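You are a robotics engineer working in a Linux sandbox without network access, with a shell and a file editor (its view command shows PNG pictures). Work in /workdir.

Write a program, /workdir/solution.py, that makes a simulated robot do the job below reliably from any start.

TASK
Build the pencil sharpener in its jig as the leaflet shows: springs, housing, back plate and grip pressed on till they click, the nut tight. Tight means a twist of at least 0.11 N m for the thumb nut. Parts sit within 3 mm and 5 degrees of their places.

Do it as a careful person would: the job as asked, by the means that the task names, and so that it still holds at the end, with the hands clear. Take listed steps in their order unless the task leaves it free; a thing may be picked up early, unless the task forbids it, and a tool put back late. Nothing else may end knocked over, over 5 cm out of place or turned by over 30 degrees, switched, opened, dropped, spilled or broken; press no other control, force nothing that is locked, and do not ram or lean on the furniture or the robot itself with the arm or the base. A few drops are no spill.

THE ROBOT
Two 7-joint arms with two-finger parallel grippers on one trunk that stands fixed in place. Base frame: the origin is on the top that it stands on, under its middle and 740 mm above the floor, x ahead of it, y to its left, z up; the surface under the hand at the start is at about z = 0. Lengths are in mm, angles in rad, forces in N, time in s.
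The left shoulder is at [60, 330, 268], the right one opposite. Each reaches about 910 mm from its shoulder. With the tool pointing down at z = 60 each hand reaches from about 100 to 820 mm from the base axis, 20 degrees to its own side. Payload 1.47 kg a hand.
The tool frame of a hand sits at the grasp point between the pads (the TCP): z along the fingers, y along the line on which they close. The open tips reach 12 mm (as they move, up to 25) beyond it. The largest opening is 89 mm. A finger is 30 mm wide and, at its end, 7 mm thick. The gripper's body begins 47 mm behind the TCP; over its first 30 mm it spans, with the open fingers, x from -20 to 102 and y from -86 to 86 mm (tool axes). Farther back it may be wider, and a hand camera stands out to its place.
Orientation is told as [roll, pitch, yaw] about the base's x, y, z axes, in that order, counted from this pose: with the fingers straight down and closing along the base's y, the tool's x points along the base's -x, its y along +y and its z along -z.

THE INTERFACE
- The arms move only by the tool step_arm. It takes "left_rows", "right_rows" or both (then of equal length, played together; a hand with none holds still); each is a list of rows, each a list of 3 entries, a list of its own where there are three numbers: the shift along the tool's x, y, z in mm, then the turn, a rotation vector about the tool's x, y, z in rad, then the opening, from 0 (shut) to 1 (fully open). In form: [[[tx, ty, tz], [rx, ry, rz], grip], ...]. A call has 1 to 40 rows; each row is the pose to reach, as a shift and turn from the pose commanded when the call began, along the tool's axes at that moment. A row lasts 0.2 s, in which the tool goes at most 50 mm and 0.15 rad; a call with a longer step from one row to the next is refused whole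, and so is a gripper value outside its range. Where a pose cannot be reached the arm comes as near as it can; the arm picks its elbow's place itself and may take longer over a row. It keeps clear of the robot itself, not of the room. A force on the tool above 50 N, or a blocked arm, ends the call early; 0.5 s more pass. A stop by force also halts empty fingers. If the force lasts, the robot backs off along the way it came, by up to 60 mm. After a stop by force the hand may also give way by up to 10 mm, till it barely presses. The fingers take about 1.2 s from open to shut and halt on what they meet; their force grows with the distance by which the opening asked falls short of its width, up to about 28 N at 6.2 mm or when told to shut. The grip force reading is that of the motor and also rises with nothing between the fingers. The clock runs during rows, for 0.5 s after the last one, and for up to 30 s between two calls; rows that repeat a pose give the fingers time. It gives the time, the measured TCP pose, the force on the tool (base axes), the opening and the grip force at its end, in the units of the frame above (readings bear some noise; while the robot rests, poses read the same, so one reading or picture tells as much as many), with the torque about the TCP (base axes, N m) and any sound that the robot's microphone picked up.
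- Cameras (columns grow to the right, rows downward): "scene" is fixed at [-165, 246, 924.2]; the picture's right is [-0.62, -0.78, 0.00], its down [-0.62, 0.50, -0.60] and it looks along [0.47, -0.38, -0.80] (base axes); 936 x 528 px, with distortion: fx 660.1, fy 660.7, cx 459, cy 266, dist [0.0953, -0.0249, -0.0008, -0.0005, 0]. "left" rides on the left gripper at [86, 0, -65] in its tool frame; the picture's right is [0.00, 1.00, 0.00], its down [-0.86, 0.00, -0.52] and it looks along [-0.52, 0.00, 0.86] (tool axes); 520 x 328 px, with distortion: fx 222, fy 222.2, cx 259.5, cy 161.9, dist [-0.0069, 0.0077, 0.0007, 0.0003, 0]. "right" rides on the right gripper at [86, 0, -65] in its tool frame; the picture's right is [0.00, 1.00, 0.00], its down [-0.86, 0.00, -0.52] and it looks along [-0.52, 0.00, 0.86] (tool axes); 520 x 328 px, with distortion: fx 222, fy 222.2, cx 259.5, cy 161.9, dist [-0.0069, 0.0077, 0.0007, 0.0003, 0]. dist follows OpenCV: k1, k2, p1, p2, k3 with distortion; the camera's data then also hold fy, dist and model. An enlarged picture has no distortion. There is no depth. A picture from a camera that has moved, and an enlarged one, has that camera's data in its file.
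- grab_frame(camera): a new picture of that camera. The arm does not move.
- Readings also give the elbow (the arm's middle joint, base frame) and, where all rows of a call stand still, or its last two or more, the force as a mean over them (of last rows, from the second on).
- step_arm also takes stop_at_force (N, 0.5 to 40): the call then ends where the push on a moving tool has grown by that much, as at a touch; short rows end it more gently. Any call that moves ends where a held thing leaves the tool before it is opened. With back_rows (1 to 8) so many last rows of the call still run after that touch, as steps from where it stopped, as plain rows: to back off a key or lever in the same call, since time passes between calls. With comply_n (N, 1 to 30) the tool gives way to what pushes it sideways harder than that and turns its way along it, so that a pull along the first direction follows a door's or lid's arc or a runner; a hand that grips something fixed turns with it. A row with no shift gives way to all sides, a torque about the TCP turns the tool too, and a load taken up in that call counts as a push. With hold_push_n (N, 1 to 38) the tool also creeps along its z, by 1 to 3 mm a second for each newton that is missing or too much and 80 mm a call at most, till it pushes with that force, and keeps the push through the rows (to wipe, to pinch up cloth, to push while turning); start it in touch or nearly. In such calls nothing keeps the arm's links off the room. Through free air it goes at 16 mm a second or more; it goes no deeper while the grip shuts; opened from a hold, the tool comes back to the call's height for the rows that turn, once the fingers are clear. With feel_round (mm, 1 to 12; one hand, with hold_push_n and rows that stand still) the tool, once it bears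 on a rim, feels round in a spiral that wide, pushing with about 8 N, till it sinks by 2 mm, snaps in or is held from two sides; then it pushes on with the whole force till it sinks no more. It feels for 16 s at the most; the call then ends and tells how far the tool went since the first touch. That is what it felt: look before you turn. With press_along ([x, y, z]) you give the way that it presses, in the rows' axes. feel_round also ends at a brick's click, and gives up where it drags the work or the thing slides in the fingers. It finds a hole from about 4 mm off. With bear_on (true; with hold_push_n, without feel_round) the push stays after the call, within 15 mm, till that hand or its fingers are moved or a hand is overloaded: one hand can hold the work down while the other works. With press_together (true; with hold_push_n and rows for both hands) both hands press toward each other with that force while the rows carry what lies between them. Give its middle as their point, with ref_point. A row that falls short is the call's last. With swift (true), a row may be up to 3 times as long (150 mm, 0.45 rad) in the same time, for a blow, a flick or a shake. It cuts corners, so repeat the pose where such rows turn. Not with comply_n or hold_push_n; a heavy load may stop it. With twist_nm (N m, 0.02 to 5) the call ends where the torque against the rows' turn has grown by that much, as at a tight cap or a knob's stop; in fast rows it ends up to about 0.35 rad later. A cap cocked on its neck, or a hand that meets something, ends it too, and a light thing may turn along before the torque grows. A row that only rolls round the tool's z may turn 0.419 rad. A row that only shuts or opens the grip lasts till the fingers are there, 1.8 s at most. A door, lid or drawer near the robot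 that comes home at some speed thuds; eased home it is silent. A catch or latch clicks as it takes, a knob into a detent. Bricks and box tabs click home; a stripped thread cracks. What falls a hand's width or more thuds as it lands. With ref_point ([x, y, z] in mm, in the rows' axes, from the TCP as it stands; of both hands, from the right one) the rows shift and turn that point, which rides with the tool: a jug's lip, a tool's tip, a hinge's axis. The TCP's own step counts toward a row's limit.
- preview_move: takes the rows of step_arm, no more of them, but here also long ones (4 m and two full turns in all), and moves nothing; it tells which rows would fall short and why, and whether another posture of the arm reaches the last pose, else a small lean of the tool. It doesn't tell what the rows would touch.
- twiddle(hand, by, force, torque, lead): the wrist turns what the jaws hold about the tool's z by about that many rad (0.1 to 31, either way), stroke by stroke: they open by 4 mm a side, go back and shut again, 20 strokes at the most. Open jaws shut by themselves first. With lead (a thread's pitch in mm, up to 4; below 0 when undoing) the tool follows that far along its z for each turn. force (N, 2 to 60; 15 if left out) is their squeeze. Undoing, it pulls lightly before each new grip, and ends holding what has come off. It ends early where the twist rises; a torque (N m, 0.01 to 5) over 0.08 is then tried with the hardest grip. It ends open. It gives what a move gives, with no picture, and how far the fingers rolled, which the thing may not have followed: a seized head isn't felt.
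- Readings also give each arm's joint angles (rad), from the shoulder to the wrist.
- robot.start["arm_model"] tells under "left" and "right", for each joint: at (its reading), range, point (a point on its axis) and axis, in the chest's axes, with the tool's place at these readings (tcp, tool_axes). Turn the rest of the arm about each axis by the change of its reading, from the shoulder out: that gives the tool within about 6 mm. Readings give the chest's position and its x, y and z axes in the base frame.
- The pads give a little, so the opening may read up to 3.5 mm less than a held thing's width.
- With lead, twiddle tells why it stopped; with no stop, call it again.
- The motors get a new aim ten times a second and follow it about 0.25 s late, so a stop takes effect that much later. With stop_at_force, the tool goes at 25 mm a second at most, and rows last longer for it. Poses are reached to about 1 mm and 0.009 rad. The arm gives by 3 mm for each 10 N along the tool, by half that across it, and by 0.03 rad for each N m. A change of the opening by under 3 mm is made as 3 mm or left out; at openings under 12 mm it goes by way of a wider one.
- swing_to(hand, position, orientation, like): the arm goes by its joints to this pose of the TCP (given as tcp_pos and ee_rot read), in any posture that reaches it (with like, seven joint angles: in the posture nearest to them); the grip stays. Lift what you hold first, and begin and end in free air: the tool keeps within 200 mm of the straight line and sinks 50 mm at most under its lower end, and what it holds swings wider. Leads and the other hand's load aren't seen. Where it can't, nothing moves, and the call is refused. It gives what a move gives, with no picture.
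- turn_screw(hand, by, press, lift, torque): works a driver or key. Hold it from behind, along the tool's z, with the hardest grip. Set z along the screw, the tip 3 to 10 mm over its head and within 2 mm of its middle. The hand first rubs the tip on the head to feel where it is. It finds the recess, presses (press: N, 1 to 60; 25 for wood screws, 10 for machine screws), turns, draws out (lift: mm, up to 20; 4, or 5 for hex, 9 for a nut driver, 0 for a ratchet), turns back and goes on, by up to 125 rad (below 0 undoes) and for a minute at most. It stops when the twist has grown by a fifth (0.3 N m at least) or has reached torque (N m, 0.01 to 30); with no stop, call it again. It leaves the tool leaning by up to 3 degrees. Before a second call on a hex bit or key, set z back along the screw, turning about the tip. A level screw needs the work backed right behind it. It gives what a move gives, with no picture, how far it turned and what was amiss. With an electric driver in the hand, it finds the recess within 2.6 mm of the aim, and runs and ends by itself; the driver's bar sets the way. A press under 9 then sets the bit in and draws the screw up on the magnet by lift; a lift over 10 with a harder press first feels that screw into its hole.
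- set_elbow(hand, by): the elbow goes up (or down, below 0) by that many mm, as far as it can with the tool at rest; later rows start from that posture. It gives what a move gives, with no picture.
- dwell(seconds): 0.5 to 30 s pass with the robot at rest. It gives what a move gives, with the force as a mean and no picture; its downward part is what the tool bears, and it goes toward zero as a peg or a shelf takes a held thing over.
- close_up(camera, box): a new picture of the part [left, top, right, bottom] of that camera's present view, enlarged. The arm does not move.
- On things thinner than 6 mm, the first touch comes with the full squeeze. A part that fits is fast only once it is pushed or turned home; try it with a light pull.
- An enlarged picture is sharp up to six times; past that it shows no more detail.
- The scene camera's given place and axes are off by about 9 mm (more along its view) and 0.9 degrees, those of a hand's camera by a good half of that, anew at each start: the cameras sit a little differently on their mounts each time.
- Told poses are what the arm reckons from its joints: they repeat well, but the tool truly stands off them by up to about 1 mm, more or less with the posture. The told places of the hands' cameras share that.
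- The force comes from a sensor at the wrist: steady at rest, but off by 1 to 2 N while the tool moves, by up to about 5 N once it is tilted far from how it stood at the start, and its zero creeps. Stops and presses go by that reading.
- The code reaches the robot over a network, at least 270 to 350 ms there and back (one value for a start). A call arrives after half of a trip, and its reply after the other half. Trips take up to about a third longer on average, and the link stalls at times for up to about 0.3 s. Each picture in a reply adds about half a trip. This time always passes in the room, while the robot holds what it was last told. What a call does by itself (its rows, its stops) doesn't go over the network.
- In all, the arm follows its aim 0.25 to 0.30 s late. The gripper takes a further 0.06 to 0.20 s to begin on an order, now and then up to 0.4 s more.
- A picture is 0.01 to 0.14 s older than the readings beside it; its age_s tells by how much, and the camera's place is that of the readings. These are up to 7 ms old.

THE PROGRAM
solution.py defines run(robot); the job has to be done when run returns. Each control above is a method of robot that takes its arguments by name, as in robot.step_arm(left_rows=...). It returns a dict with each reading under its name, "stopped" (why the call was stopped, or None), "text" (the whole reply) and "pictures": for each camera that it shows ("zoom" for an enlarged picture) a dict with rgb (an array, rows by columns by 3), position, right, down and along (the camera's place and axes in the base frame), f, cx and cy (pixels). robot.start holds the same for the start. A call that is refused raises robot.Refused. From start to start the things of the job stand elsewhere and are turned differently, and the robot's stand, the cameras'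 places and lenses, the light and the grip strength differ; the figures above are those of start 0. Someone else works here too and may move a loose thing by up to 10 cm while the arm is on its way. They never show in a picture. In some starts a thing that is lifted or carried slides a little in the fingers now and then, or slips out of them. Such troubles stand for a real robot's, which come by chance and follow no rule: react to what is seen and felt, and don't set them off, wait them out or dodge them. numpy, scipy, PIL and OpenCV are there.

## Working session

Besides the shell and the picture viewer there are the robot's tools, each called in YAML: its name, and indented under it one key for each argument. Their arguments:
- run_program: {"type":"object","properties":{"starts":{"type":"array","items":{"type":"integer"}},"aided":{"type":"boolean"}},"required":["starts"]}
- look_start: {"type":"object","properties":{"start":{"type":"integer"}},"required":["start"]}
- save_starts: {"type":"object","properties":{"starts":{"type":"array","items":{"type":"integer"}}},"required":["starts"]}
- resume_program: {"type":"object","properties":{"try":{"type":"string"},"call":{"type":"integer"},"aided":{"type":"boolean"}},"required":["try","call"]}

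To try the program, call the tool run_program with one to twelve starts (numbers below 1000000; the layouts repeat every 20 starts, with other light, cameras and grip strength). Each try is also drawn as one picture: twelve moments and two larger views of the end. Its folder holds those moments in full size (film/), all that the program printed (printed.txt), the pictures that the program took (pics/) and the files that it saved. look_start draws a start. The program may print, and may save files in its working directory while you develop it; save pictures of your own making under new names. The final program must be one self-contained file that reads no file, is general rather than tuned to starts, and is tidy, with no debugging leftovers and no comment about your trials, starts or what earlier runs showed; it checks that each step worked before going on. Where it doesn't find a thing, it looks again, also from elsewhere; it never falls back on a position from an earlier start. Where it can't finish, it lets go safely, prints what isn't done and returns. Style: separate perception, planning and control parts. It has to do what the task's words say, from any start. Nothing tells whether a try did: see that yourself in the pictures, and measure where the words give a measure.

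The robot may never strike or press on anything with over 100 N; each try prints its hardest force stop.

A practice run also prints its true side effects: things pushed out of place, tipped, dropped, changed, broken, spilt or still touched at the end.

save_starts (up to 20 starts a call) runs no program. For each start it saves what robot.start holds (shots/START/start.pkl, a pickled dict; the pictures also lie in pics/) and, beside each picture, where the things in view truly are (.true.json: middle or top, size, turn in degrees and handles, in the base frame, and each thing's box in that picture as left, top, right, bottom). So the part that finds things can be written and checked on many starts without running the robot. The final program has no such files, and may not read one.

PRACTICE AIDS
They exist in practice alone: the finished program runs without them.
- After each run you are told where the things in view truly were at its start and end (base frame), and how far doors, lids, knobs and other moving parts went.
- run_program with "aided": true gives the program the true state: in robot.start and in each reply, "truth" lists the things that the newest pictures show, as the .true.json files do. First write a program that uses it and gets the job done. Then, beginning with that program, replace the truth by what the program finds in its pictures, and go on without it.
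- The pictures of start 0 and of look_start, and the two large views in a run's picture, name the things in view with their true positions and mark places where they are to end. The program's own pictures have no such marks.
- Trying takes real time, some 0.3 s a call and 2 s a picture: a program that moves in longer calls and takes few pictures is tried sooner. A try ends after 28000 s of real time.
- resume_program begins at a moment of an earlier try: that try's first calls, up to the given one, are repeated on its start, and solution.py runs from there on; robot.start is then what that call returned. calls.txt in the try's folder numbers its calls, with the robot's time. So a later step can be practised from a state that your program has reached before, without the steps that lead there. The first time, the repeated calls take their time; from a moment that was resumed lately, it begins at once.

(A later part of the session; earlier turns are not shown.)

run_program:
  starts: [1,6,12]
  aided: true

```text
start 1: the program ran to its end; ended at 509 s after 342 calls; force stops 0; side effects: none; picture: runs/032_start1/film.png
truly, at the start (base frame, mm): chuck middle [134.0, -44.0, 23.0], turned -127.0 degrees; front plate middle [280.0, 174.0, 29.0], turned -70.0 degrees; bush middle [162.0, -162.0, 7.0], turned -114.0 degrees; spindle middle [386.0, -283.0, 44.0], turned -98.0 degrees; fluted roller middle [379.0, -334.0, 26.0], turned -98.0 degrees; ring gear middle [131.0, -224.0, 4.0], turned -78.0 degrees; clear drawer middle [129.0, 44.0, 27.0], turned -103.0 degrees; collar middle [215.0, -284.0, 4.0], turned -74.0 degrees; crank middle [256.0, -438.0, 12.0], turned -128.0 degrees; feed spring middle [373.0, -378.0, 27.0], turned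 -98.0 degrees; feed spring middle [367.0, -423.0, 27.0], turned -98.0 degrees; housing middle [325.0, 273.0, 26.0], turned -81.0 degrees; back plate middle [305.0, 37.0, 6.0], turned -14.0 degrees; crank grip middle [290.0, -355.0, 13.0], turned -85.0 degrees; leaflet middle [586.0, -147.0, 133.0], turned -81.0 degrees; pegged block middle [377.0, -349.0, 12.0], turned -98.0 degrees
truly, at the end (base frame, mm): chuck middle [304.0, -121.0, 33.0], turned -90.0 degrees; front plate middle [270.0, -120.0, 52.0], turned -90.0 degrees; bush middle [296.0, -120.0, 38.0], turned -126.0 degrees; spindle middle [386.0, -283.0, 44.0], turned -98.0 degrees; fluted roller middle [379.0, -334.0, 26.0], turned -98.0 degrees; ring gear middle [131.0, -224.0, 4.0], turned -78.0 degrees; clear drawer middle [262.0, -45.0, 26.0], turned -27.0 degrees; collar middle [215.0, -284.0, 4.0], turned -74.0 degrees; crank middle [256.0, -438.0, 12.0], turned -128.0 degrees; feed spring middle [312.0, -104.0, 46.0], turned -134.0 degrees; feed spring middle [279.0, -137.0, 46.0], turned -117.0 degrees; housing middle [325.0, 273.0, 26.0], turned -81.0 degrees; back plate middle [305.0, 37.0, 6.0], turned -14.0 degrees; thumb nut middle [181.0, -415.0, 7.0], turned -99.0 degrees; crank grip middle [290.0, -355.0, 13.0], turned -85.0 degrees; leaflet middle [586.0, -147.0, 133.0], turned -81.0 degrees
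Setback in 'fit the drawer': the part slipped out of the fingers.
Stopped: the drawer is nowhere to be seen

start 6: the program ran to its end; ended at 1596 s after 882 calls; force stops 0; side effects: none; picture: runs/032_start6/film.png
truly, at the start (base frame, mm): chuck middle [113.0, -67.0, 23.0], turned -101.0 degrees; front plate middle [203.0, 130.0, 29.0], turned -94.0 degrees; bush middle [122.0, -236.0, 7.0], turned -108.0 degrees; spindle middle [288.0, -339.0, 44.0], turned -80.0 degrees; fluted roller middle [297.0, -390.0, 26.0], turned -80.0 degrees; ring gear middle [161.0, -436.0, 4.0], turned -80.0 degrees; clear drawer middle [114.0, 17.0, 27.0], turned -106.0 degrees; collar middle [214.0, -322.0, 4.0], turned -88.0 degrees; crank middle [72.0, -426.0, 12.0], turned -117.0 degrees; feed spring middle [305.0, -434.0, 27.0], turned -80.0 degrees; feed spring middle [313.0, -479.0, 27.0], turned -80.0 degrees; housing middle [233.0, 226.0, 26.0], turned -70.0 degrees; back plate middle [278.0, 4.0, 6.0], turned -16.0 degrees; thumb nut middle [326.0, -542.0, 7.0], turned -56.0 degrees; crank grip middle [381.0, -509.0, 13.0], turned -101.0 degrees; leaflet middle [499.0, -226.0, 133.0], turned -77.0 degrees
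truly, at the end (base frame, mm): chuck middle [254.0, -170.0, 33.0], turned -90.0 degrees; front plate middle [219.0, -169.0, 52.0], turned -90.0 degrees; spindle middle [245.0, -166.0, 77.0], turned 95.0 degrees; fluted roller middle [244.0, -159.0, 64.0], turned -133.0 degrees; collar middle [245.0, -169.0, 95.0], turned -112.0 degrees; crank middle [243.0, -148.0, 112.0], turned 93.0 degrees; housing middle [219.0, -169.0, 57.0], turned -89.0 degrees; back plate middle [219.0, -169.0, 86.0], turned -89.0 degrees; thumb nut middle [245.0, -169.0, 114.0], turned 94.0 degrees; crank grip middle [381.0, -509.0, 13.0], turned -101.0 degrees; leaflet middle [499.0, -226.0, 133.0], turned -77.0 degrees; pegged block middle [299.0, -405.0, 12.0], turned -80.0 degrees
Setback in 'tighten the nut': the nut doesn't sit on the crank.
Setback in 'tighten the nut': the nut doesn't sit on the crank.
Setback in 'tighten the nut': the nut doesn't sit on the crank.
Setback in 'tighten the nut': the nut doesn't sit on the crank.
Setback in 'tighten the nut': the nut doesn't sit on the crank.
Setback in 'tighten the nut': the nut doesn't sit on the crank.
Setback in 'tighten the nut': the nut doesn't sit on the crank.
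Stopped: can't tighten the nut

start 12: the program ran to its end; ended at 903 s after 652 calls; force stops 0; side effects: none; picture: runs/032_start12/film.png
truly, at the start (base frame, mm): chuck middle [95.0, -82.0, 23.0], turned -69.0 degrees; front plate middle [197.0, 123.0, 29.0], turned -73.0 degrees; bush middle [102.0, -201.0, 7.0], turned -123.0 degrees; spindle middle [299.0, -312.0, 44.0], turned -95.0 degrees; fluted roller middle [294.0, -363.0, 26.0], turned -95.0 degrees; ring gear middle [148.0, -403.0, 4.0], turned -55.0 degrees; clear drawer middle [189.0, -55.0, 27.0], turned -88.0 degrees; collar middle [135.0, -285.0, 4.0], turned -92.0 degrees; crank middle [208.0, -493.0, 12.0], turned -87.0 degrees; feed spring middle [290.0, -408.0, 27.0], turned -95.0 degrees; feed spring middle [286.0, -453.0, 27.0], turned -95.0 degrees; housing middle [297.0, 240.0, 26.0], turned -121.0 degrees; back plate middle [320.0, -42.0, 6.0], turned 11.0 degrees; thumb nut middle [73.0, -432.0, 7.0], turned -121.0 degrees; crank grip middle [159.0, -502.0, 13.0], turned -58.0 degrees; leaflet middle [489.0, -76.0, 133.0], turned -95.0 degrees
truly, at the end (base frame, mm): chuck middle [255.0, -170.0, 33.0], turned -90.0 degrees; front plate middle [221.0, -170.0, 52.0], turned -90.0 degrees; spindle middle [243.0, -170.0, 77.0], turned -170.0 degrees; collar middle [135.0, -285.0, 4.0], turned -92.0 degrees; crank middle [208.0, -493.0, 12.0], turned -87.0 degrees; housing middle [221.0, -170.0, 57.0], turned -90.0 degrees; back plate middle [221.0, -170.0, 86.0], turned -90.0 degrees; thumb nut middle [73.0, -432.0, 7.0], turned -121.0 degrees; crank grip middle [159.0, -502.0, 13.0], turned -58.0 degrees; leaflet middle [489.0, -76.0, 133.0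], turned -95.0 degrees; pegged block middle [292.0, -379.0, 12.0], turned -95.0 degrees
Setback in 'fit the bush': the bush catches on something.
Setback in 'fit the collar': the left arm refused a move: it found no way there; nothing moved.
Setback in 'fit the collar': the left arm refused a move: it found no way there; nothing moved.
Setback in 'fit the collar': the left arm refused a move: it found no way there; nothing moved.
Setback in 'fit the collar': the left arm refused a move: it found no way there; nothing moved.
Setback in 'fit the collar': the left arm refused a move: it found no way there; nothing moved.
Setback in 'fit the collar': the left arm refused a move: it found no way there; nothing moved.
Setback in 'fit the collar': the left arm refused a move: it found no way there; nothing moved.
Stopped: can't fit the collar
```

```bash
cd /workdir && ls && wc -l src/*.py dev/*.py && cat src/00_head.py src/10_shape.py
```

```text
dev
old
pics
runs
shots
solution.py
src
start0
   114 src/00_head.py
   217 src/10_shape.py
   314 src/15_parts.py
   164 src/20_view.py
    80 src/30_fit.py
   152 src/35_search.py
   164 src/38_world.py
   309 src/40_plan.py
   179 src/50_control.py
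   412 src/60_job.py
    51 dev/ba.py
    26 dev/d_cal.py
    13 dev/d_common.py
    99 dev/d_log.py
   138 dev/d_mech.py
    49 dev/d_run.py
    49 dev/d_survey.py
    69 dev/fake.py
    18 dev/lay.py
    13 dev/maps.py
    86 dev/models_par.py
    14 dev/mont.py
     4 dev/off.py
    24 dev/ortho.py
    13 dev/prof.py
     5 dev/t1.py
     7 dev/t10.py
     7 dev/t11.py
    15 dev/t12.py
    14 dev/t2.py
    13 dev/t3.py
    15 dev/t4.py
    12 dev/t5.py
     6 dev/t6.py
    51 dev/t7.py
    12 dev/t8.py
    15 dev/t9.py
    34 dev/x0.py
   159 dev/x1.py
  3136 total
"""Builds the pencil sharpener in its jig, step by step as the leaflet shows.

Sections: geometry, part models, perception, planning, control, the job.
Lengths are in mm, angles in rad, forces in N.  Poses are 4x4 matrices.
A hand's frame has its origin at the TCP, z towards the wrist and x away from the camera.
The jig's frame has its origin under the spindle, on the table, and x towards the chuck's tabs.
"""
from contextlib import suppress
from dataclasses import dataclass, replace
from functools import cached_property, partial
from itertools import islice, product

import cv2
import numpy as np
from scipy.spatial import Delaunay, cKDTree
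from scipy.spatial.transform import Rotation

# =============================================================================
# Geometry
# =============================================================================

def rigid(rotation=np.eye(3), position=(0, 0, 0)):
    pose = np.eye(4)
    pose[:3, :3], pose[:3, 3] = rotation, position
    return pose


def flat(x=0.0, y=0.0, z=0.0, yaw=0.0):
    """Pose of an upright thing."""
    c, s = np.cos(yaw), np.sin(yaw)
    return rigid([[c, -s, 0], [s, c, 0], [0, 0, 1]], (x, y, z))


def leaning(lean):
    """A turn about y that tips z towards -x."""
    return from_vector([0, 0, 0, 0, -lean, 0])


def inverse(pose):
    return rigid(pose[:3, :3].T, -pose[:3, :3].T @ pose[:3, 3])


def apply(pose, points):
    return np.asarray(points, float) @ pose[:3, :3].T + pose[:3, 3]


def from_vector(vector):
    """Pose from a shift and a rotation vector."""
    return rigid(Rotation.from_rotvec(vector[3:]).as_matrix(), vector[:3])


def to_vector(pose):
    return np.r_[pose[:3, 3], Rotation.from_matrix(pose[:3, :3]).as_rotvec()]


def shifted(pose, dx=0.0, dy=0.0, dz=0.0):
    return flat(dx, dy, dz) @ pose


def yaw_of(pose):
    return float(np.arctan2(-pose[0, 1], pose[1, 1]))


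def upright(pose):
    return flat(*pose[:3, 3], yaw_of(pose))


def between(a, b, share):
    return a @ from_vector(share * to_vector(inverse(a) @ b))


def steps_along(poses, shift, turn):
    """The poses after the first, with others put between them so that no step is longer than this shift and turn."""
    path = []
    for start, goal in zip(poses, poses[1:]):
        step = to_vector(inverse(start) @ goal)
        n = int(max(1, np.ceil(np.linalg.norm(step[:3]) / shift), np.ceil(np.linalg.norm(step[3:]) / turn)))
        path += [between(start, goal, (i + 1) / n) for i in range(n)]
    return path


def distance(a, b):
    return float(np.linalg.norm(a[:3, 3] - b[:3, 3]))


def distance_across(a, b):
    return float(np.linalg.norm(a[:2, 3] - b[:2, 3]))


def grid(low, high, step):
    x, y = np.meshgrid(np.arange(low[0] + step / 2, high[0], step), np.arange(low[1] + step / 2, high[1], step))
    return np.c_[x.ravel(), y.ravel()]


def at_height(xy, z):
    return np.c_[xy, np.full(len(xy), z)]


def tilt_of(pose):
    return float(np.arccos(min(1.0, abs(pose[2, 2]))))


def wrap(angle, period=2 * np.pi):
    return (angle + period / 2) % period - period / 2


def unit(vectors):
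    return vectors / np.maximum(np.linalg.norm(vectors, axis=-1, keepdims=True), 1e-9)


def cross2(a, b):
    return a[..., 0] * b[..., 1] - a[..., 1] * b[..., 0]


# =============================================================================
# Part models
# =============================================================================

@dataclass
class Prism:
    """An upright solid between two heights; its first loop is the outline, the others are holes."""
    loops: list
    low: float
    high: float
    colour: str = ""
    clear: bool = False

    def __post_init__(self):
        self.starts = np.vstack(self.loops)
        self.runs = np.vstack([np.roll(loop, -1, 0) - loop for loop in self.loops])
        self.corner_min, self.corner_max = self.starts.min(0), self.starts.max(0)

    def covers(self, xy):
        rise = xy[:, None, 1] - self.starts[:, 1]
        spans = (rise >= 0) != (rise - self.runs[:, 1] >= 0)
        left = cross2(self.runs, xy[:, None] - self.starts) * self.runs[:, 1] > 0
        return (spans & left).sum(1) % 2 == 1

    @cached_property
    def corners(self):
        return np.r_[at_height(self.loops[0], self.low), at_height(self.loops[0], self.high)]

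    def face(self, step):
        """Points inside the top face."""
        xy = grid(self.corner_min, self.corner_max, step)
        return at_height(xy[self.covers(xy)], self.high)

    def border(self, step):
        """Points round the top face."""
        counts = np.ceil(np.linalg.norm(self.runs, axis=1) / step).astype(int)
        xy = [start + np.outer(np.arange(n) / max(n, 1), run) for start, run, n in zip(self.starts, self.runs, counts)]
        return at_height(np.vstack(xy), self.high)

    def blocks(self, points, eye):
        """Which of the sight lines from the points to the eye pass through this solid."""
        rays = eye - points
        slope = np.where(np.abs(rays[:, 2]) < 1e-6, 1e-6, rays[:, 2])
        t = np.sort(np.c_[self.low - points[:, 2], self.high - points[:, 2]] / slope[:, None], axis=1).clip(0, 1)
        a, b = points[:, :2] + t[:, :1] * rays[:, :2], points[:, :2] + t[:, 1:] * rays[:, :2]
        near = np.flatnonzero((t[:, 1] > t[:, 0]) & (np.maximum(a, b) > self.corner_min).all(1)
                              & (np.minimum(a, b) < self.corner_max).all(1))
        hit = np.zeros(len(points), bool)
        if len(near):
            a, step = a[near], (b - a)[near, None]
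            gap = self.starts - a[:, None]
            det = cross2(step, self.runs) + 1e-12
            s, u = cross2(gap, self.runs) / det, cross2(gap, step) / det
            hit[near] = ((s > 0) & (s < 1) & (u >= 0) & (u < 1)).any(1) | self.covers(a)
        return hit


class Shape:
    """A rigid thing: solids that hide and collide, and points on the edges that a camera can see.

    An edge point has a tangent and an outward direction.  With a radius it lies inside a rounded
    edge or on a cylinder's axis, and what is seen is the silhouette at that distance from it.
    """

    def __init__(self, spacing=1.0):
        self.spacing = spacing
        self.prisms = []
        self.rows = []
        self._edges = None

    @property
    def edges(self):
        if self._edges is None:
            table = np.vstack(self.rows)
            self._edges = table[:, :3], table[:, 3:6], table[:, 6:9], table[:, 9], table[:, 10]
        return self._edges

    @cached_property
    def tops(self):
        """Points on what a hand meets from above."""
        return np.vstack([points for p in self.prisms for points in (p.border(4 * self.spacing), p.face(8 * self.spacing))])

    @cached_property
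    def corners(self):
        return np.vstack([prism.corners for prism in self.prisms])

    @cached_property
    def radius(self):
        return float(np.linalg.norm(self.corners[:, :2], axis=1).max())

    @cached_property
    def height(self):
        return float(self.corners[:, 2].max())

    @cached_property
    def bounds(self):
        (x0, y0, low), (x1, y1, high) = self.corners.min(0), self.corners.max(0)
        return Prism([rectangle(x0, x1, y0, y1)], low, high)

    def count(self, length, least=2):
        return max(least, int(round(length / self.spacing)))

    def add(self, points, tangents, outward, radius=0.0, weight=1.0):
        n = len(points)
        self.rows.append(np.c_[points, np.broadcast_to(tangents, (n, 3)), np.broadcast_to(outward, (n, 3)),
                               np.full(n, radius), np.full(n, weight)])
        self._edges = None

    def line(self, a, b, outward, radius=0.0, weight=1.0):
        a, b = np.array(a, float), np.array(b, float)
        n = self.count(np.linalg.norm(b - a))
        self.add(a + np.outer((np.arange(n) + 0.5) / n, b - a), unit(b - a), outward, radius, weight)

    def arc(self, x, y, z, r, start=0.0, sweep=2 * np.pi, side=1, radius=0.0, weight=1.0):
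        n = self.count(r * sweep, int(sweep * 4))
        angle = start + sweep * (np.arange(n) + 0.5) / n
        c, s, zero = np.cos(angle), np.sin(angle), np.zeros(n)
        self.add(np.c_[x + r * c, y + r * s, zero + z], np.c_[-s, c, zero], np.c_[side * c, side * s, zero + 0.5],
                 radius, weight)

    def flanks(self, x, y, r, low, high, weight=1.0):
        """The two silhouettes of an upright cylinder."""
        for a, b in ((low, high), (high, low)):
            self.line((x, y, a), (x, y, b), (0, 0, 0), r, weight)

    def rim(self, x0, x1, y0, y1, z, corners=(0, 0), side=1, radius=0.0, weight=1.0):
        """A level rectangle; corners are the radii at its low-x and high-x ends."""
        back, front = corners
        self.line((x0 + back, y0, z), (x1 - front, y0, z), (0, -side, 0.5), radius, weight)
        self.line((x0 + back, y1, z), (x1 - front, y1, z), (0, side, 0.5), radius, weight)
        self.line((x0, y0 + back, z), (x0, y1 - back, z), (-side, 0, 0.5), radius, weight)
        self.line((x1, y0 + front, z), (x1, y1 - front, z), (side, 0, 0.5), radius, weight)
        for x, y, r, start in corner_arcs(x0, x1, y0, y1, corners):
            if r > 1:
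                self.arc(x, y, z, r, start, np.pi / 2, side, radius, weight)

    def uprights(self, x0, x1, y0, y1, low, high, corners=(0, 0), weight=1.0):
        for x, y, r, start in corner_arcs(x0, x1, y0, y1, corners):
            middle = start + np.pi / 4
            self.line((x, y, low), (x, y, high), (np.cos(middle), np.sin(middle), 0), r, weight)

    def solid(self, outline, low, high, colour, holes=(), clear=False):
        self.prisms.append(Prism([outline, *holes], low, high, colour, clear))

    def box(self, x0, x1, y0, y1, low, high, colour, corners=(0, 0), holes=(), bevel=0.0, weight=1.0, foot=0.5):
        """A block; its top edges may be rounded by the bevel, and its foot line counts less."""
        y0, y1 = sorted((y0, y1))
        self.solid(rectangle(x0, x1, y0, y1, corners), low, high - 0.6 * bevel, colour, holes)
        inner = tuple(max(0.0, r - bevel) for r in corners)
        self.rim(x0 + bevel, x1 - bevel, y0 + bevel, y1 - bevel, high - bevel, inner, 1, bevel, weight)
        if foot:
            self.rim(x0, x1, y0, y1, low + 0.5 * bevel, corners, weight=weight * foot)
        self.uprights(x0, x1, y0, y1, low + bevel, high - bevel, corners, weight)

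    def guide(self, x0, x1, y0, y1, low, high, colour, inset, taper):
        """A block whose top is chamfered."""
        y0, y1 = sorted((y0, y1))
        self.box(x0, x1, y0, y1, low, high - taper, colour)
        self.solid(rectangle(x0 + inset, x1 - inset, y0 + inset, y1 - inset), high - taper, high, colour)
        self.rim(x0 + inset, x1 - inset, y0 + inset, y1 - inset, high, weight=0.5)

    def cylinder(self, x, y, r, low, high, colour, bore=0.0, bevel=0.0, weight=1.0, foot=0.5):
        self.solid(circle(x, y, r), low, high - 0.6 * bevel, colour, [circle(x, y, bore)] if bore else ())
        self.flanks(x, y, r, low + bevel, high - bevel, weight)
        self.arc(x, y, high - bevel, r - bevel, radius=bevel, weight=weight)
        if foot:
            self.arc(x, y, low + bevel, r, weight=weight * foot)
        if bore:
            self.arc(x, y, high - bevel, bore, side=-1, weight=weight)

    def pin(self, x, y, r, low, high, colour, tip, taper=2.0, weight=1.0):
        """A rod whose end tapers to the tip radius."""
        self.solid(circle(x, y, r), low, high - taper, colour)
        self.solid(circle(x, y, tip), high - taper, high, colour)
        self.flanks(x, y, r, low + 1, high - taper, weight)
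        self.arc(x, y, high, tip, weight=weight)

    def teeth(self, count, root, tip, z, phase=0.0, weight=1.0):
        """The outline of a gear's teeth, inner ones if the tip radius is the smaller."""
        side = np.sign(tip - root)
        for middle in phase + np.arange(count) * 2 * np.pi / count:
            angles = middle + np.array([-0.7, -0.3, -0.13, 0.13, 0.3]) * 2 * np.pi / count
            corners = np.c_[np.cos(angles), np.sin(angles)] * np.c_[[root, root, tip, tip, root]]
            for a, b in zip(corners, corners[1:]):
                self.line((*a, z), (*b, z), (*(side * unit(b - a)[::-1] * [1, -1]), 0.5), weight=weight)


def joined(bodies):
    """One shape made of several upright ones, given as (shape, pose)."""
    whole = Shape()
    for shape, pose in bodies:
        pose = upright(pose)
        turn, (x, y, z) = pose[:3, :3].T, pose[:3, 3]
        points, tangents, outward, radius, weight = shape.edges
        whole.rows.append(np.c_[apply(pose, points), tangents @ turn, outward @ turn, radius, weight])
        whole.prisms += [Prism([loop @ turn[:2, :2] + (x, y) for loop in p.loops], p.low + z, p.high + z, p.colour, p.clear)
                         for p in shape.prisms]
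    return whole


def corner_arcs(x0, x1, y0, y1, corners):
    back, front = corners
    return [(x1 - front, y1 - front, front, 0.0), (x0 + back, y1 - back, back, np.pi / 2),
            (x0 + back, y0 + back, back, np.pi), (x1 - front, y0 + front, front, 1.5 * np.pi)]


def rectangle(x0, x1, y0, y1, corners=(0, 0)):
    return np.array([(x + r * np.cos(start + a), y + r * np.sin(start + a))
                     for x, y, r, start in corner_arcs(x0, x1, y0, y1, corners)
                     for a in np.linspace(0, np.pi / 2, 7 if r > 0 else 1)])


def circle(x, y, r):
    angle = np.linspace(0, 2 * np.pi, 16 if r < 6 else 32, endpoint=False)
    return np.c_[x + r * np.cos(angle), y + r * np.sin(angle)]
```

```bash
cd /workdir && cat src/15_parts.py src/20_view.py
```

```text
BODY = (-82, 30, -29, 29)
BODY_CORNERS = (4.4, 13.5)
RODS = [(16.5, 16.5), (-16.5, -16.5)]
POSTS = [(-16.5, 16.5), (16.5, -16.5)]
ROLLER_ORBIT, CRANK_LENGTH = 10.5, 46.0


def jig_shape():
    shape = Shape(1.2)
    shape.box(-96, 54, -45, 45, 0, 10, "dark", corners=(4, 4), bevel=0.9)
    shape.box(-85.5, -29.5, -34, 34, 10, 22.5, "grey")
    shape.guide(-29.5, -23.5, -20, 20, 10, 15.5, "grey", 1.0, 1.5)
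    for side in (1, -1):
        shape.box(-38, -14, side * 45, side * 67, 0, 3, "dark")
        shape.guide(6, 22, side * 23.5, side * 35.5, 10, 22.5, "grey", 1.0, 1.5)
        shape.guide(23.5, 29.5, side * 16, side * 22, 10, 15.5, "grey", 1.0, 1.5)
        for x0, x1, y0, y1 in ((-78, -66, 29.5, 35.5), (6, 18, 29.5, 35.5), (-88.5, -82.5, 12, 24), (30.5, 34.5, 16, 22)):
            shape.guide(x0, x1, side * y0, side * y1, 10, 28, "brass", 1.0, 2.0)
    return shape


def block_shape():
    shape = Shape(1.5)
    shape.box(-100, 100, -25, 25, 0, 12, "wood", corners=(4.4, 4.4), bevel=0.5)
    return shape


def chuck_shape():
    shape = Shape(1.0)
    shape.box(-23, 23, -23, 23, 0, 12, "brass", corners=(7.5, 7.5), bevel=0.7, holes=[circle(0, 0, 5.5)])
    shape.arc(0, 0, 11.5, 5.5, side=-1)
    for side, (x, y) in zip((1, -1), RODS):
        shape.pin(x, y, 2.5, 12, 46, "steel", 1.5)
        shape.box(23, 40, side * 5, side * 13, 0, 10, "cream", bevel=1, weight=0.5)
    return shape


def front_plate_shape():
    shape = Shape(1.0)
    window, bores = (-75.5, -32.5, -23.5, 23.5), [(0, 0, 4.55)] + [(x, y, 3.1) for x, y in RODS]
    shape.box(*BODY, 0, 8, "teal", BODY_CORNERS, [rectangle(*window)] + [circle(*bore) for bore in bores], bevel=0.5)
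    for z in (0, 8):
        shape.rim(*window, z, side=-1)
        for x, y, r in bores:
            shape.arc(x, y, z, r, side=-1)
    shape.cylinder(0, 0, 11, 8, 12.5, "teal", bore=8.4)
    for x, y in POSTS:
        shape.cylinder(x, y, 4, 8, 48, "teal")
        shape.pin(x, y, 2, 48, 58, "teal", 1.2)
    for lip in ((-21, 9, 24, 25.6), (-21, 9, -25.6, -24), (25, 26.6, -9, 9), (-78.6, -77, -9, 9)):
        shape.box(*lip, 8, 12, "teal", bevel=0.6, weight=0.4)
    return shape


def spring_shape():
    shape = Shape(0.5)
    shape.cylinder(0, 0, 5.25, 0, 20, "steel", weight=0.3)
    shape.cylinder(0, 0, 5.4, 20, 29, "black", bevel=0.4)
    return shape


def drawer_shape():
    shape = Shape(1.0)
    shape.box(-21, 21, -23, 23, 0, 54, "clear")
    shape.prisms[0].clear = True
    shape.solid(rectangle(12.6, 16.7, -19.7, 19.7), 54, 54.1, "red")
    shape.rim(12.6, 16.7, -19.7, 19.7, 54.1, weight=2)
    return shape


def sleeve_shape(radius, height, bore, colour):
    shape = Shape(0.5)
    shape.cylinder(0, 0, radius, 0, height, colour, bore=bore, bevel=0.4)
    return shape


def spindle_shape():
    shape = Shape(0.5)
    shape.cylinder(0, 0, 3.5, 2, 10, "steel")
    shape.cylinder(0, 0, 8, 10, 15, "steel")
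    shape.box(6.5, 14.8, -4.5, 4.5, 10.5, 14.3, "steel")
    shape.pin(ROLLER_ORBIT, 0, 2, 14.3, 40, "steel", 1.2)
    shape.cylinder(0, 0, 4, 15, 65, "steel")
    shape.box(-2.8, 2.8, -2.8, 2.8, 65, 71, "steel", weight=2, foot=1)
    shape.pin(0, 0, 2.5, 72, 84, "steel", 1.5, taper=1)
    return shape


def roller_shape():
    shape = Shape(0.5)
    shape.cylinder(0, 0, 6, 0, 22, "steel", weight=0.4)
    shape.solid(circle(0, 0, 5), 22, 28, "brass", [circle(0, 0, 2.3)])
    shape.arc(0, 0, 28, 2.3, side=-1, weight=3)
    return shape


def ring_gear_shape():
    shape = Shape(0.8)
    shape.solid(circle(0, 0, 21), 0, 8, "cream", [circle(0, 0, 15.5)])
    shape.flanks(0, 0, 21, 0, 8)
    for z, weight in ((0, 0.5), (8, 1.0)):
        shape.arc(0, 0, z, 21, weight=weight)
    for x, y in POSTS:
        shape.cylinder(x, y, 4.7, 0, 8, "cream", bore=2.4, weight=2)
    return shape


def housing_shape():
    shape = Shape(1.5)
    inside, corners = (-79, 27, -26, 26), (1.4, 10.5)
    shape.box(*BODY, 0, 52, "red", BODY_CORNERS, [rectangle(*inside, corners)])
    for z in (0, 52):
        shape.rim(*inside, z, corners, side=-1)
    return shape


def back_plate_shape():
    shape = Shape(1.2)
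    shape.box(*BODY, 3, 11, "teal", BODY_CORNERS, [circle(0, 0, 4.6)], bevel=0.6)
    shape.arc(0, 0, 11, 4.6, side=-1, weight=2)
    return shape


def crank_shape():
    shape = Shape(0.6)
    taper = np.arcsin((9 - 6) / CRANK_LENGTH)
    ends = [(0, 9, -np.pi / 2 - taper, np.pi + 2 * taper), (-CRANK_LENGTH, 6, np.pi / 2 + taper, np.pi - 2 * taper)]
    outline = [(x + r * np.cos(a), r * np.sin(a)) for x, r, start, sweep in ends for a in start + np.linspace(0, sweep, 12)]
    shape.solid(np.array(outline), 0, 8, "steel", [rectangle(-3.2, 3.2, -3.2, 3.2)])
    for z in (0, 8):
        for x, r, start, sweep in ends:
            shape.arc(x, 0, z, r, start, sweep)
        shape.line((*outline[11], z), (*outline[12], z), (0, 1, 0.5))
        shape.line((*outline[23], z), (*outline[0], z), (0, -1, 0.5))
    for x, r, _, _ in ends:
        shape.flanks(x, 0, r, 0, 8)
    shape.rim(-3.2, 3.2, -3.2, 3.2, 8, side=-1, weight=2.5)
    shape.pin(-CRANK_LENGTH, 0, 2.5, 8, 24, "steel", 1.5)
    return shape


def grip_shape():
    shape = Shape(0.5)
    shape.cylinder(0, 0, 7.6, 0, 16.7, "cream", foot=1)
    for r, high in ((8.6, 20), (6.5, 25)):
        shape.solid(circle(0, 0, r), 19, high, "cream")
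        shape.arc(0, 0, high, r)
    return shape


def nut_shape():
    shape = Shape(0.6)
    shape.cylinder(0, 0, 12, 4, 13, "brass", weight=0.5)
    shape.arc(0, 0, 13, 2.8, side=-1, weight=3)
    return shape


def leaflet_shape():
    """A white sheet on a board that leans back towards x."""
    shape = Shape(4.0)
    foot, top, half = np.array([-97.5, 0, 5]), np.array([52, 0, 263]), np.array([0, 210, 0])
    for side, end in ((-1, foot), (1, top)):
        shape.line(foot + side * half, top + side * half, (0, side, 0))
        shape.line(end - half, end + half, side * unit(top - foot))
    stairs = np.linspace(foot, top, 21)
    for (x0, _, z0), (x1, _, z1) in zip(stairs, stairs[1:]):
        shape.solid(rectangle(x0, x1 + 4, -210, 210), z0 - 5, z1, "white", clear=True)
    return shape


def arm_base_shape():
    shape = Shape(2.0)
    shape.solid(circle(0, 0, 63), 0, 10, "white")
    for low, high in ((0, 30), (30, 60), (60, 100), (100, 150), (150, 210)):
        shape.solid(circle(0, 0, 47), low, high, "white")
    shape.solid(circle(0, 0, 60), 210, 320, "white")
    return shape


def trunk_shape():
    shape = Shape(2.0)
    for low, high in ((0, 20), (20, 60)):
        shape.solid(circle(0, 0, 50), low, high, "dark")
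    shape.solid(rectangle(-50, 75, -25, 25), 85, 118, "dark")
    shape.solid(circle(-75, 0, 36), 85, 125, "dark")
    for low in range(120, 720, 40):
        shape.solid(circle(-0.3 * (low - 100), 0, 25), low, low + 40, "dark")
    return shape


FULL_OPENING = 88.8
PAD_HALF_WIDTH = 16.0
TOOL_AXES = np.array([-1.0, 1.0, -1.0])


def finger_reach(opening):
    """How far the tips lie beyond the TCP; the fingers swing on links."""
    return float(np.sqrt(55 ** 2 - (opening / 2 - 8.93) ** 2) - 30.04)


def finger_boxes(opening):
    """The fingers as boxes (x0, x1, y0, y1, z0) in the hand's frame, each reaching up to the wrist."""
    tip, gap = -finger_reach(opening), opening / 2
    finger = [(-16, 16, gap, gap + 7, tip), (-8, 8, gap + 7, gap + 14, tip + 8), (-18, 18, gap, gap + 30, tip + 41),
              (-20, 20, gap, gap + 42, tip + 55)]
    return finger + [(x0, x1, -y1, -y0, z) for x0, x1, y0, y1, z in finger]


def hand_boxes(opening):
    return finger_boxes(opening) + [(-102, 38, -38, 38, 47), (-48, 48, -48, 48, 130)]


def fingers_shape(opening):
    """What the fingers hide from the hand's own camera."""
    shape = Shape()
    for x0, x1, y0, y1, z in finger_boxes(opening):
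        shape.solid(rectangle(x0, x1, y0, y1), z, 80, "black")
    return shape


@dataclass
class Grasp:
    """Where the fingers take a part: a spot on it, the height of the tips, its width there and the hand's heading.

    aside puts the spot that far towards the camera's edge of the pads.  A leaning hand holds it by the pads' lower corners.
    """
    x: float
    y: float
    tip: float
    width: float
    yaw: float
    aside: float = 0.0
    lean: float = 0.0

    @property
    def hand(self):
        """The hand's pose in the part's frame."""
        inset = min(PAD_HALF_WIDTH, 1.2 / np.tan(self.lean)) if self.lean else PAD_HALF_WIDTH - self.aside
        corner = flat(self.x, self.y, self.tip, self.yaw) @ flat(-inset) @ leaning(self.lean)
        return corner @ flat(PAD_HALF_WIDTH, 0, finger_reach(self.width))

    @property
    def opening(self):
        return min(self.width + 12, FULL_OPENING)


def grasps(x, y, tip, width, yaw=np.pi, ways=2, aside=0.0):
    return [Grasp(x, y, tip, width, yaw + i * 2 * np.pi / ways, aside) for i in range(ways)]


@dataclass(eq=False)
class Part:
    """A thing on the table, and for the sharpener's parts how it is taken and fitted.

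    turns: in how many ways it looks the same when turned.  seat: its place in the jig's frame.
    halts: the heights above the seat at which it is lined up, each with the part that it has to meet.
    grasps: how it is held to be fitted, best first.  handles: how else it may be held to be moved.
    rest: the height above the seat at which it comes to a stop, or is let go if the fingers have no room lower down.
    peek: how far the hand stands back along its x at a halt, so that the part doesn't hide what it has to meet.
    sure: the score from which on a search counts as having found it.
    """
    name: str
    shape: Shape
    turns: int = 1
    seat: np.ndarray = None
    halts: list = ()
    grasps: list = ()
    handles: list = ()
    rest: float = 0.0
    slides_home: bool = False
    clicks: bool = False
    peek: float = 0.0
    sure: float = 0.55


ROUND = 24
TABLE_HEIGHT = 0.4
CRANK_SAG = 0.16
TRUNK, ARM_BASE = trunk_shape(), arm_base_shape()
JIG = Part("jig", jig_shape(), seat=flat(), sure=0.47)
BLOCK = Part("pegged block", block_shape())
LEAFLET = Part("leaflet", leaflet_shape())
CHUCK = Part("chuck", chuck_shape(), 1, flat(0, 0, 10), [(21, JIG)], grasps(-11.75, 0, 3, 46),
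             grasps(*RODS[0], 20, 5, ways=12) + grasps(*RODS[1], 20, 5, ways=12))
FRONT = Part("front plate", front_plate_shape(), 1, flat(0, 0, 22.5), [(38, JIG)], grasps(-20, 0, 2, 58),
             grasps(*POSTS[0], 28, 8, ways=12) + grasps(*POSTS[1], 28, 8, ways=12))
SPRINGS = [Part(f"spring {i + 1}", spring_shape(), ROUND, flat(x, y, 30.5), [(30, CHUCK)], grasps(0, 0, 20, 10.8, 0.75 * np.pi),
                rest=2.2, clicks=True) for i, (x, y) in enumerate(RODS)]
BUSH = Part("bush", sleeve_shape(8, 14, 4.05, "brass"), ROUND, flat(0, 0, 30.5), [(48, FRONT), (8, FRONT)],
            grasps(0, 0, 8, 16, 1.25 * np.pi, aside=12.7), grasps(0, 0, 3, 16, ways=1), rest=1.5, slides_home=True)
DRAWER = Part("drawer", drawer_shape(), 1, flat(-54, 0, 22.5), [(16, FRONT)], grasps(0, 0, 32, 46),
              grasps(0, 0, 32, 42, np.pi / 2), sure=0.42)
SPINDLE = Part("spindle", spindle_shape(), 1, flat(0, 0, 34.5, np.pi), [(14, BUSH)], grasps(0, 0, 46, 8, 0))
ROLLER = Part("roller", roller_shape(), ROUND, flat(-ROLLER_ORBIT, 0, 49.5), [(29, SPINDLE)], grasps(0, 0, 20, 12),
              rest=13, slides_home=True, peek=3)
RING = Part("ring gear", ring_gear_shape(), 2, flat(0, 0, 70.5), [(14, FRONT)], grasps(0, 0, 2, 42, 0.75 * np.pi),
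            [Grasp(0, 0, 1.5, 42, 0.75 * np.pi + turn) for turn in (0, -0.3, 0.3, -0.55, 0.55)] + [Grasp(0, 0, 1.5, 56, np.pi / 4)])
HOUSING = Part("housing", housing_shape(), 1, flat(0, 0, 30.5), [(56, FRONT), (8, FRONT)], grasps(-26, 0, 36, 58),
               grasps(-80.5, 0, 36, 3, np.pi / 2) + grasps(28.5, 0, 36, 3, np.pi / 2), rest=1.4, clicks=True)
BACK = Part("back plate", back_plate_shape(), 1, flat(0, 0, 79.5), [(41, SPINDLE), (7, HOUSING)], grasps(-22, 0, 4.5, 58),
            rest=0.7, clicks=True)
COLLAR = Part("collar", sleeve_shape(9, 8, 4.85, "black"), ROUND, flat(0, 0, 90.5), [(32, SPINDLE)], grasps(0, 0, 2, 18, ways=4),
              grasps(0, 0, 1.2, 18, ways=1), peek=8)
CRANK = Part("crank", crank_shape(), 1, flat(0, 0, 99.5), [(23, SPINDLE)], grasps(-8, 0, 2, 18),
             grasps(-CRANK_LENGTH, 0, 10, 5, ways=24), peek=8)
NUT = Part("thumb nut", nut_shape(), ROUND, flat(0, 0, 107.5), [(15, SPINDLE)], grasps(0, 0, 5, 24, ways=4),
           grasps(0, 0, 2, 24, ways=1), rest=5, peek=12)
GRIP = Part("grip", grip_shape(), ROUND, flat(-CRANK_LENGTH, 0, 107.5), [(20, CRANK)], grasps(0, 0, 10, 17, ways=4),
            rest=0.9, clicks=True, peek=6, sure=0.38)
STEPS = [CHUCK, FRONT, *SPRINGS, BUSH, DRAWER, SPINDLE, ROLLER, RING, HOUSING, BACK, COLLAR, CRANK, NUT, GRIP]
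PEGS = {SPINDLE: flat(-70, 0, 2), ROLLER: flat(-15, 0, 12), SPRINGS[0]: flat(30, 0, 12), SPRINGS[1]: flat(75, 0, 12)}
TURNING = [SPINDLE, ROLLER, CRANK, NUT, GRIP]


# =============================================================================
# Perception
# =============================================================================

class View:
    """An undistorted picture by a hand's camera (x right, y down, z along the view), and how the hand stood."""

    def __init__(self, picture, hand, mount, opening):
        self.rgb = picture["rgb"]
        self.focal = picture["f"]
        self.centre = np.array([picture["cx"], picture["cy"]])
        self.size = np.array(self.rgb.shape[1::-1])
        self.hand, self.opening, self.fingers = hand, opening, (fingers_shape(opening), hand)
        self.pose = hand @ mount
        self._slopes = {}

    @cached_property
    def channels(self):
        """Brightness and two colour differences."""
        r, g, b = cv2.split(self.rgb.astype(np.float32))
        return cv2.merge([(r + g + b) / 3, r - g, (r + g) / 2 - b])

    def free_of(self, bodies=()):
        """One in the picture; zero at its border and where the fingers or these bodies are."""
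        mask = np.zeros(self.size[::-1], np.float32)
        mask[1:-1, 1:-1] = 1
        for shape, pose in (self.fingers, *bodies):
            for prism in shape.prisms:
                pixels = self.project(apply(pose, prism.corners)).clip(-9999, 9999).astype(np.int32)
                cv2.fillConvexPoly(mask, cv2.convexHull(pixels), 0)
        return cv2.erode(mask, np.ones((7, 7)))

    @cached_property
    def clear(self):
        return self.free_of()

    def sample(self, picture, points):
        """A picture's values where these points show; zero outside it."""
        if not len(points):
            return np.zeros((0, *picture.shape[2:]))
        pixels = self.project(points).astype(np.float32)
        rows = pixels.reshape(len(pixels), -1, 2)
        values = cv2.remap(picture, rows[..., 0], rows[..., 1], cv2.INTER_LINEAR)
        return values.reshape(*pixels.shape[:-1], *picture.shape[2:])

    def tints(self, points, bodies):
        """Brightness, red over green and yellow over blue, as logarithms, at those of the points that can be seen."""
        points = points[(self.sample(self.clear, points) > 0.99) & ~hidden(points, self.pose[:3, 3], bodies)]
        r, g, b = np.log(self.sample(self.rgb, points) + 6.0).T
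        return np.c_[(r + g + b) / 3, r - g, (r + g) / 2 - b]

    def project(self, points):
        local = (points - self.pose[:3, 3]) @ self.pose[:3, :3]
        return self.centre + self.focal * local[..., :2] / np.maximum(local[..., 2:], 1.0)

    def rays(self, pixels):
        pixels = (np.asarray(pixels, float) - self.centre) / self.focal
        return np.concatenate([pixels, np.ones_like(pixels[..., :1])], -1) @ self.pose[:3, :3].T

    def onto_plane(self, pixels, z):
        rays = self.rays(pixels)
        return self.pose[:3, 3] + rays * (z - self.pose[2, 3]) / np.minimum(rays[..., 2:], -1e-3)

    def contains(self, pixels, margin=3):
        return ((pixels > margin) & (pixels < self.size - 1 - margin)).all(-1)

    def slopes(self, blur):
        """The channels' gradients by column and by row, and the brightness."""
        if blur not in self._slopes:
            picture = cv2.GaussianBlur(self.channels, (0, 0), blur)
            self._slopes[blur] = [cv2.Scharr(picture, -1, dx, 1 - dx, scale=blur / 32) for dx in (1, 0)]
            self._slopes[blur].append(picture[..., 0] + 25.0)
        return self._slopes[blur]

    def edge_strength(self, pixels, normals, offsets, blur):
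        """At places along each normal: the slope across the edge, and its contrast if it runs the expected way."""
        tangents = normals[:, ::-1] * [-1, 1]
        across = along = level = 0.0
        for slide in (-1.5 * blur, 0.0, 1.5 * blur):
            at = ((pixels + slide * tangents)[:, None] + offsets[:, None] * normals[:, None]).astype(np.float32)
            gx, gy, light = (cv2.remap(g, at[..., 0], at[..., 1], cv2.INTER_LINEAR, borderMode=cv2.BORDER_REPLICATE)
                             for g in self.slopes(blur))
            across = across + gx * normals[:, None, :1] + gy * normals[:, None, 1:]
            along = along + gx * tangents[:, None, :1] + gy * tangents[:, None, 1:]
            level = level + light
        size = np.linalg.norm(across, axis=2)
        return size, np.maximum(0.0, size - 0.8 * np.linalg.norm(along, axis=2)) / level


def hidden(points, eye, bodies):
    """Which points the bodies, as (shape, pose), hide from the eye."""
    result = np.zeros(len(points), bool)
    for shape, pose in bodies:
        back = inverse(pose)
        local, local_eye = apply(back, points), apply(back, eye)
        behind = np.flatnonzero(~result & shape.bounds.blocks(local, local_eye))
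        for prism in shape.prisms:
            if len(behind) and not prism.clear:
                hit = prism.blocks(local[behind], local_eye)
                result[behind[hit]], behind = True, behind[~hit]
    return result


def contour(shape, pose, eye):
    """The shape's edge points as seen from the eye: places, tangents, outward directions and which of them exist."""
    points, tangents, outward, radius, _ = shape.edges
    standing = (radius > 0) & (np.abs(tangents[:, 2]) > 0.99)
    points, tangents, outward = apply(pose, points), tangents @ pose[:3, :3].T, outward @ pose[:3, :3].T
    sight = unit(points - eye)
    side = unit(np.cross(tangents, sight))
    facing = (side * outward).sum(1)
    side[facing < -1e-6] *= -1
    on_corner = np.abs(outward).sum(1) > 1e-6
    exists = ~(standing & on_corner & (np.abs(facing) < 0.7))
    outward = np.where(standing[:, None], side, outward)
    on_silhouette = standing | ((outward * sight).sum(1) > -0.35)
    side = np.where(on_silhouette[:, None], side, unit(outward + 0.5 * pose[:3, 2]))
    return points + radius[:, None] * side, tangents, outward, exists


class EdgeTrace:
    """The visible edge points of a shape in one view, with the picture's edges along their normals."""

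    def __init__(self, view, shape, pose, others, reach, blur=1.0):
        eye = view.pose[:3, 3]
        points, tangents, outward, exists = contour(shape, pose, eye)
        pixels = view.project(points)
        index = np.flatnonzero(exists & view.contains(pixels))
        index = index[~hidden(points[index] + 0.25 * outward[index], eye, [(shape, pose)])]
        free = points[index] + 0.25 * outward[index] + 0.8 * unit(eye - points[index])
        index = index[~hidden(free, eye, [view.fingers, *others])]
        self.view, self.index = view, index
        self.points, self.pixels = points[index], pixels[index]
        run = view.project(self.points + 0.01 * tangents[index]) - self.pixels
        self.normals = unit(run)[:, ::-1] * [1, -1]
        self.scale = view.focal / np.linalg.norm(pose[:3, 3] - eye)
        self.weights = shape.edges[4][index] * np.minimum(1.0, np.linalg.norm(run, axis=1) / 0.01 / self.scale + 0.1)
        steps = int(np.ceil(max(4.0, reach * self.scale) / (0.6 * blur)))
        self.offsets = np.arange(-steps, steps + 1) * 0.6 * blur
        if len(index):
            size, strength = view.edge_strength(self.pixels, self.normals, self.offsets, blur)
            self._find_peaks(size, strength)

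    def _find_peaks(self, size, strength):
        before, here, after = size[:, :-2], size[:, 1:-1], size[:, 2:]
        peak = (here > before) & (here >= after)
        quality = strength[:, 1:-1] ** 2
        quality = np.where(peak, quality / (quality + 0.025 ** 2), 0.0)
        bend = np.minimum(before - 2 * here + after, -1e-9)
        place = self.offsets[1:-1] + np.clip(0.5 * (before - after) / bend, -1, 1) * (self.offsets[1] - self.offsets[0])
        best = np.argsort(-quality, axis=1)[:, :max(4, len(self.offsets) // 8)]
        self.peaks, self.quality = np.take_along_axis(place, best, 1), np.take_along_axis(quality, best, 1)

    def displacement(self, points):
        return ((self.view.project(points) - self.pixels) * self.normals).sum(-1)

    def match(self, shift, width):
        """For edge points shifted along their normals: how far off the picture's edge is, and how sure that is."""
        miss = self.peaks - shift[:, None]
        share = self.quality * np.exp(-0.5 * (miss / width) ** 2)
        total = share.sum(1)
        return (share * miss).sum(1) / (total + 1e-9), total / (total + 0.25), share.max(1)
```

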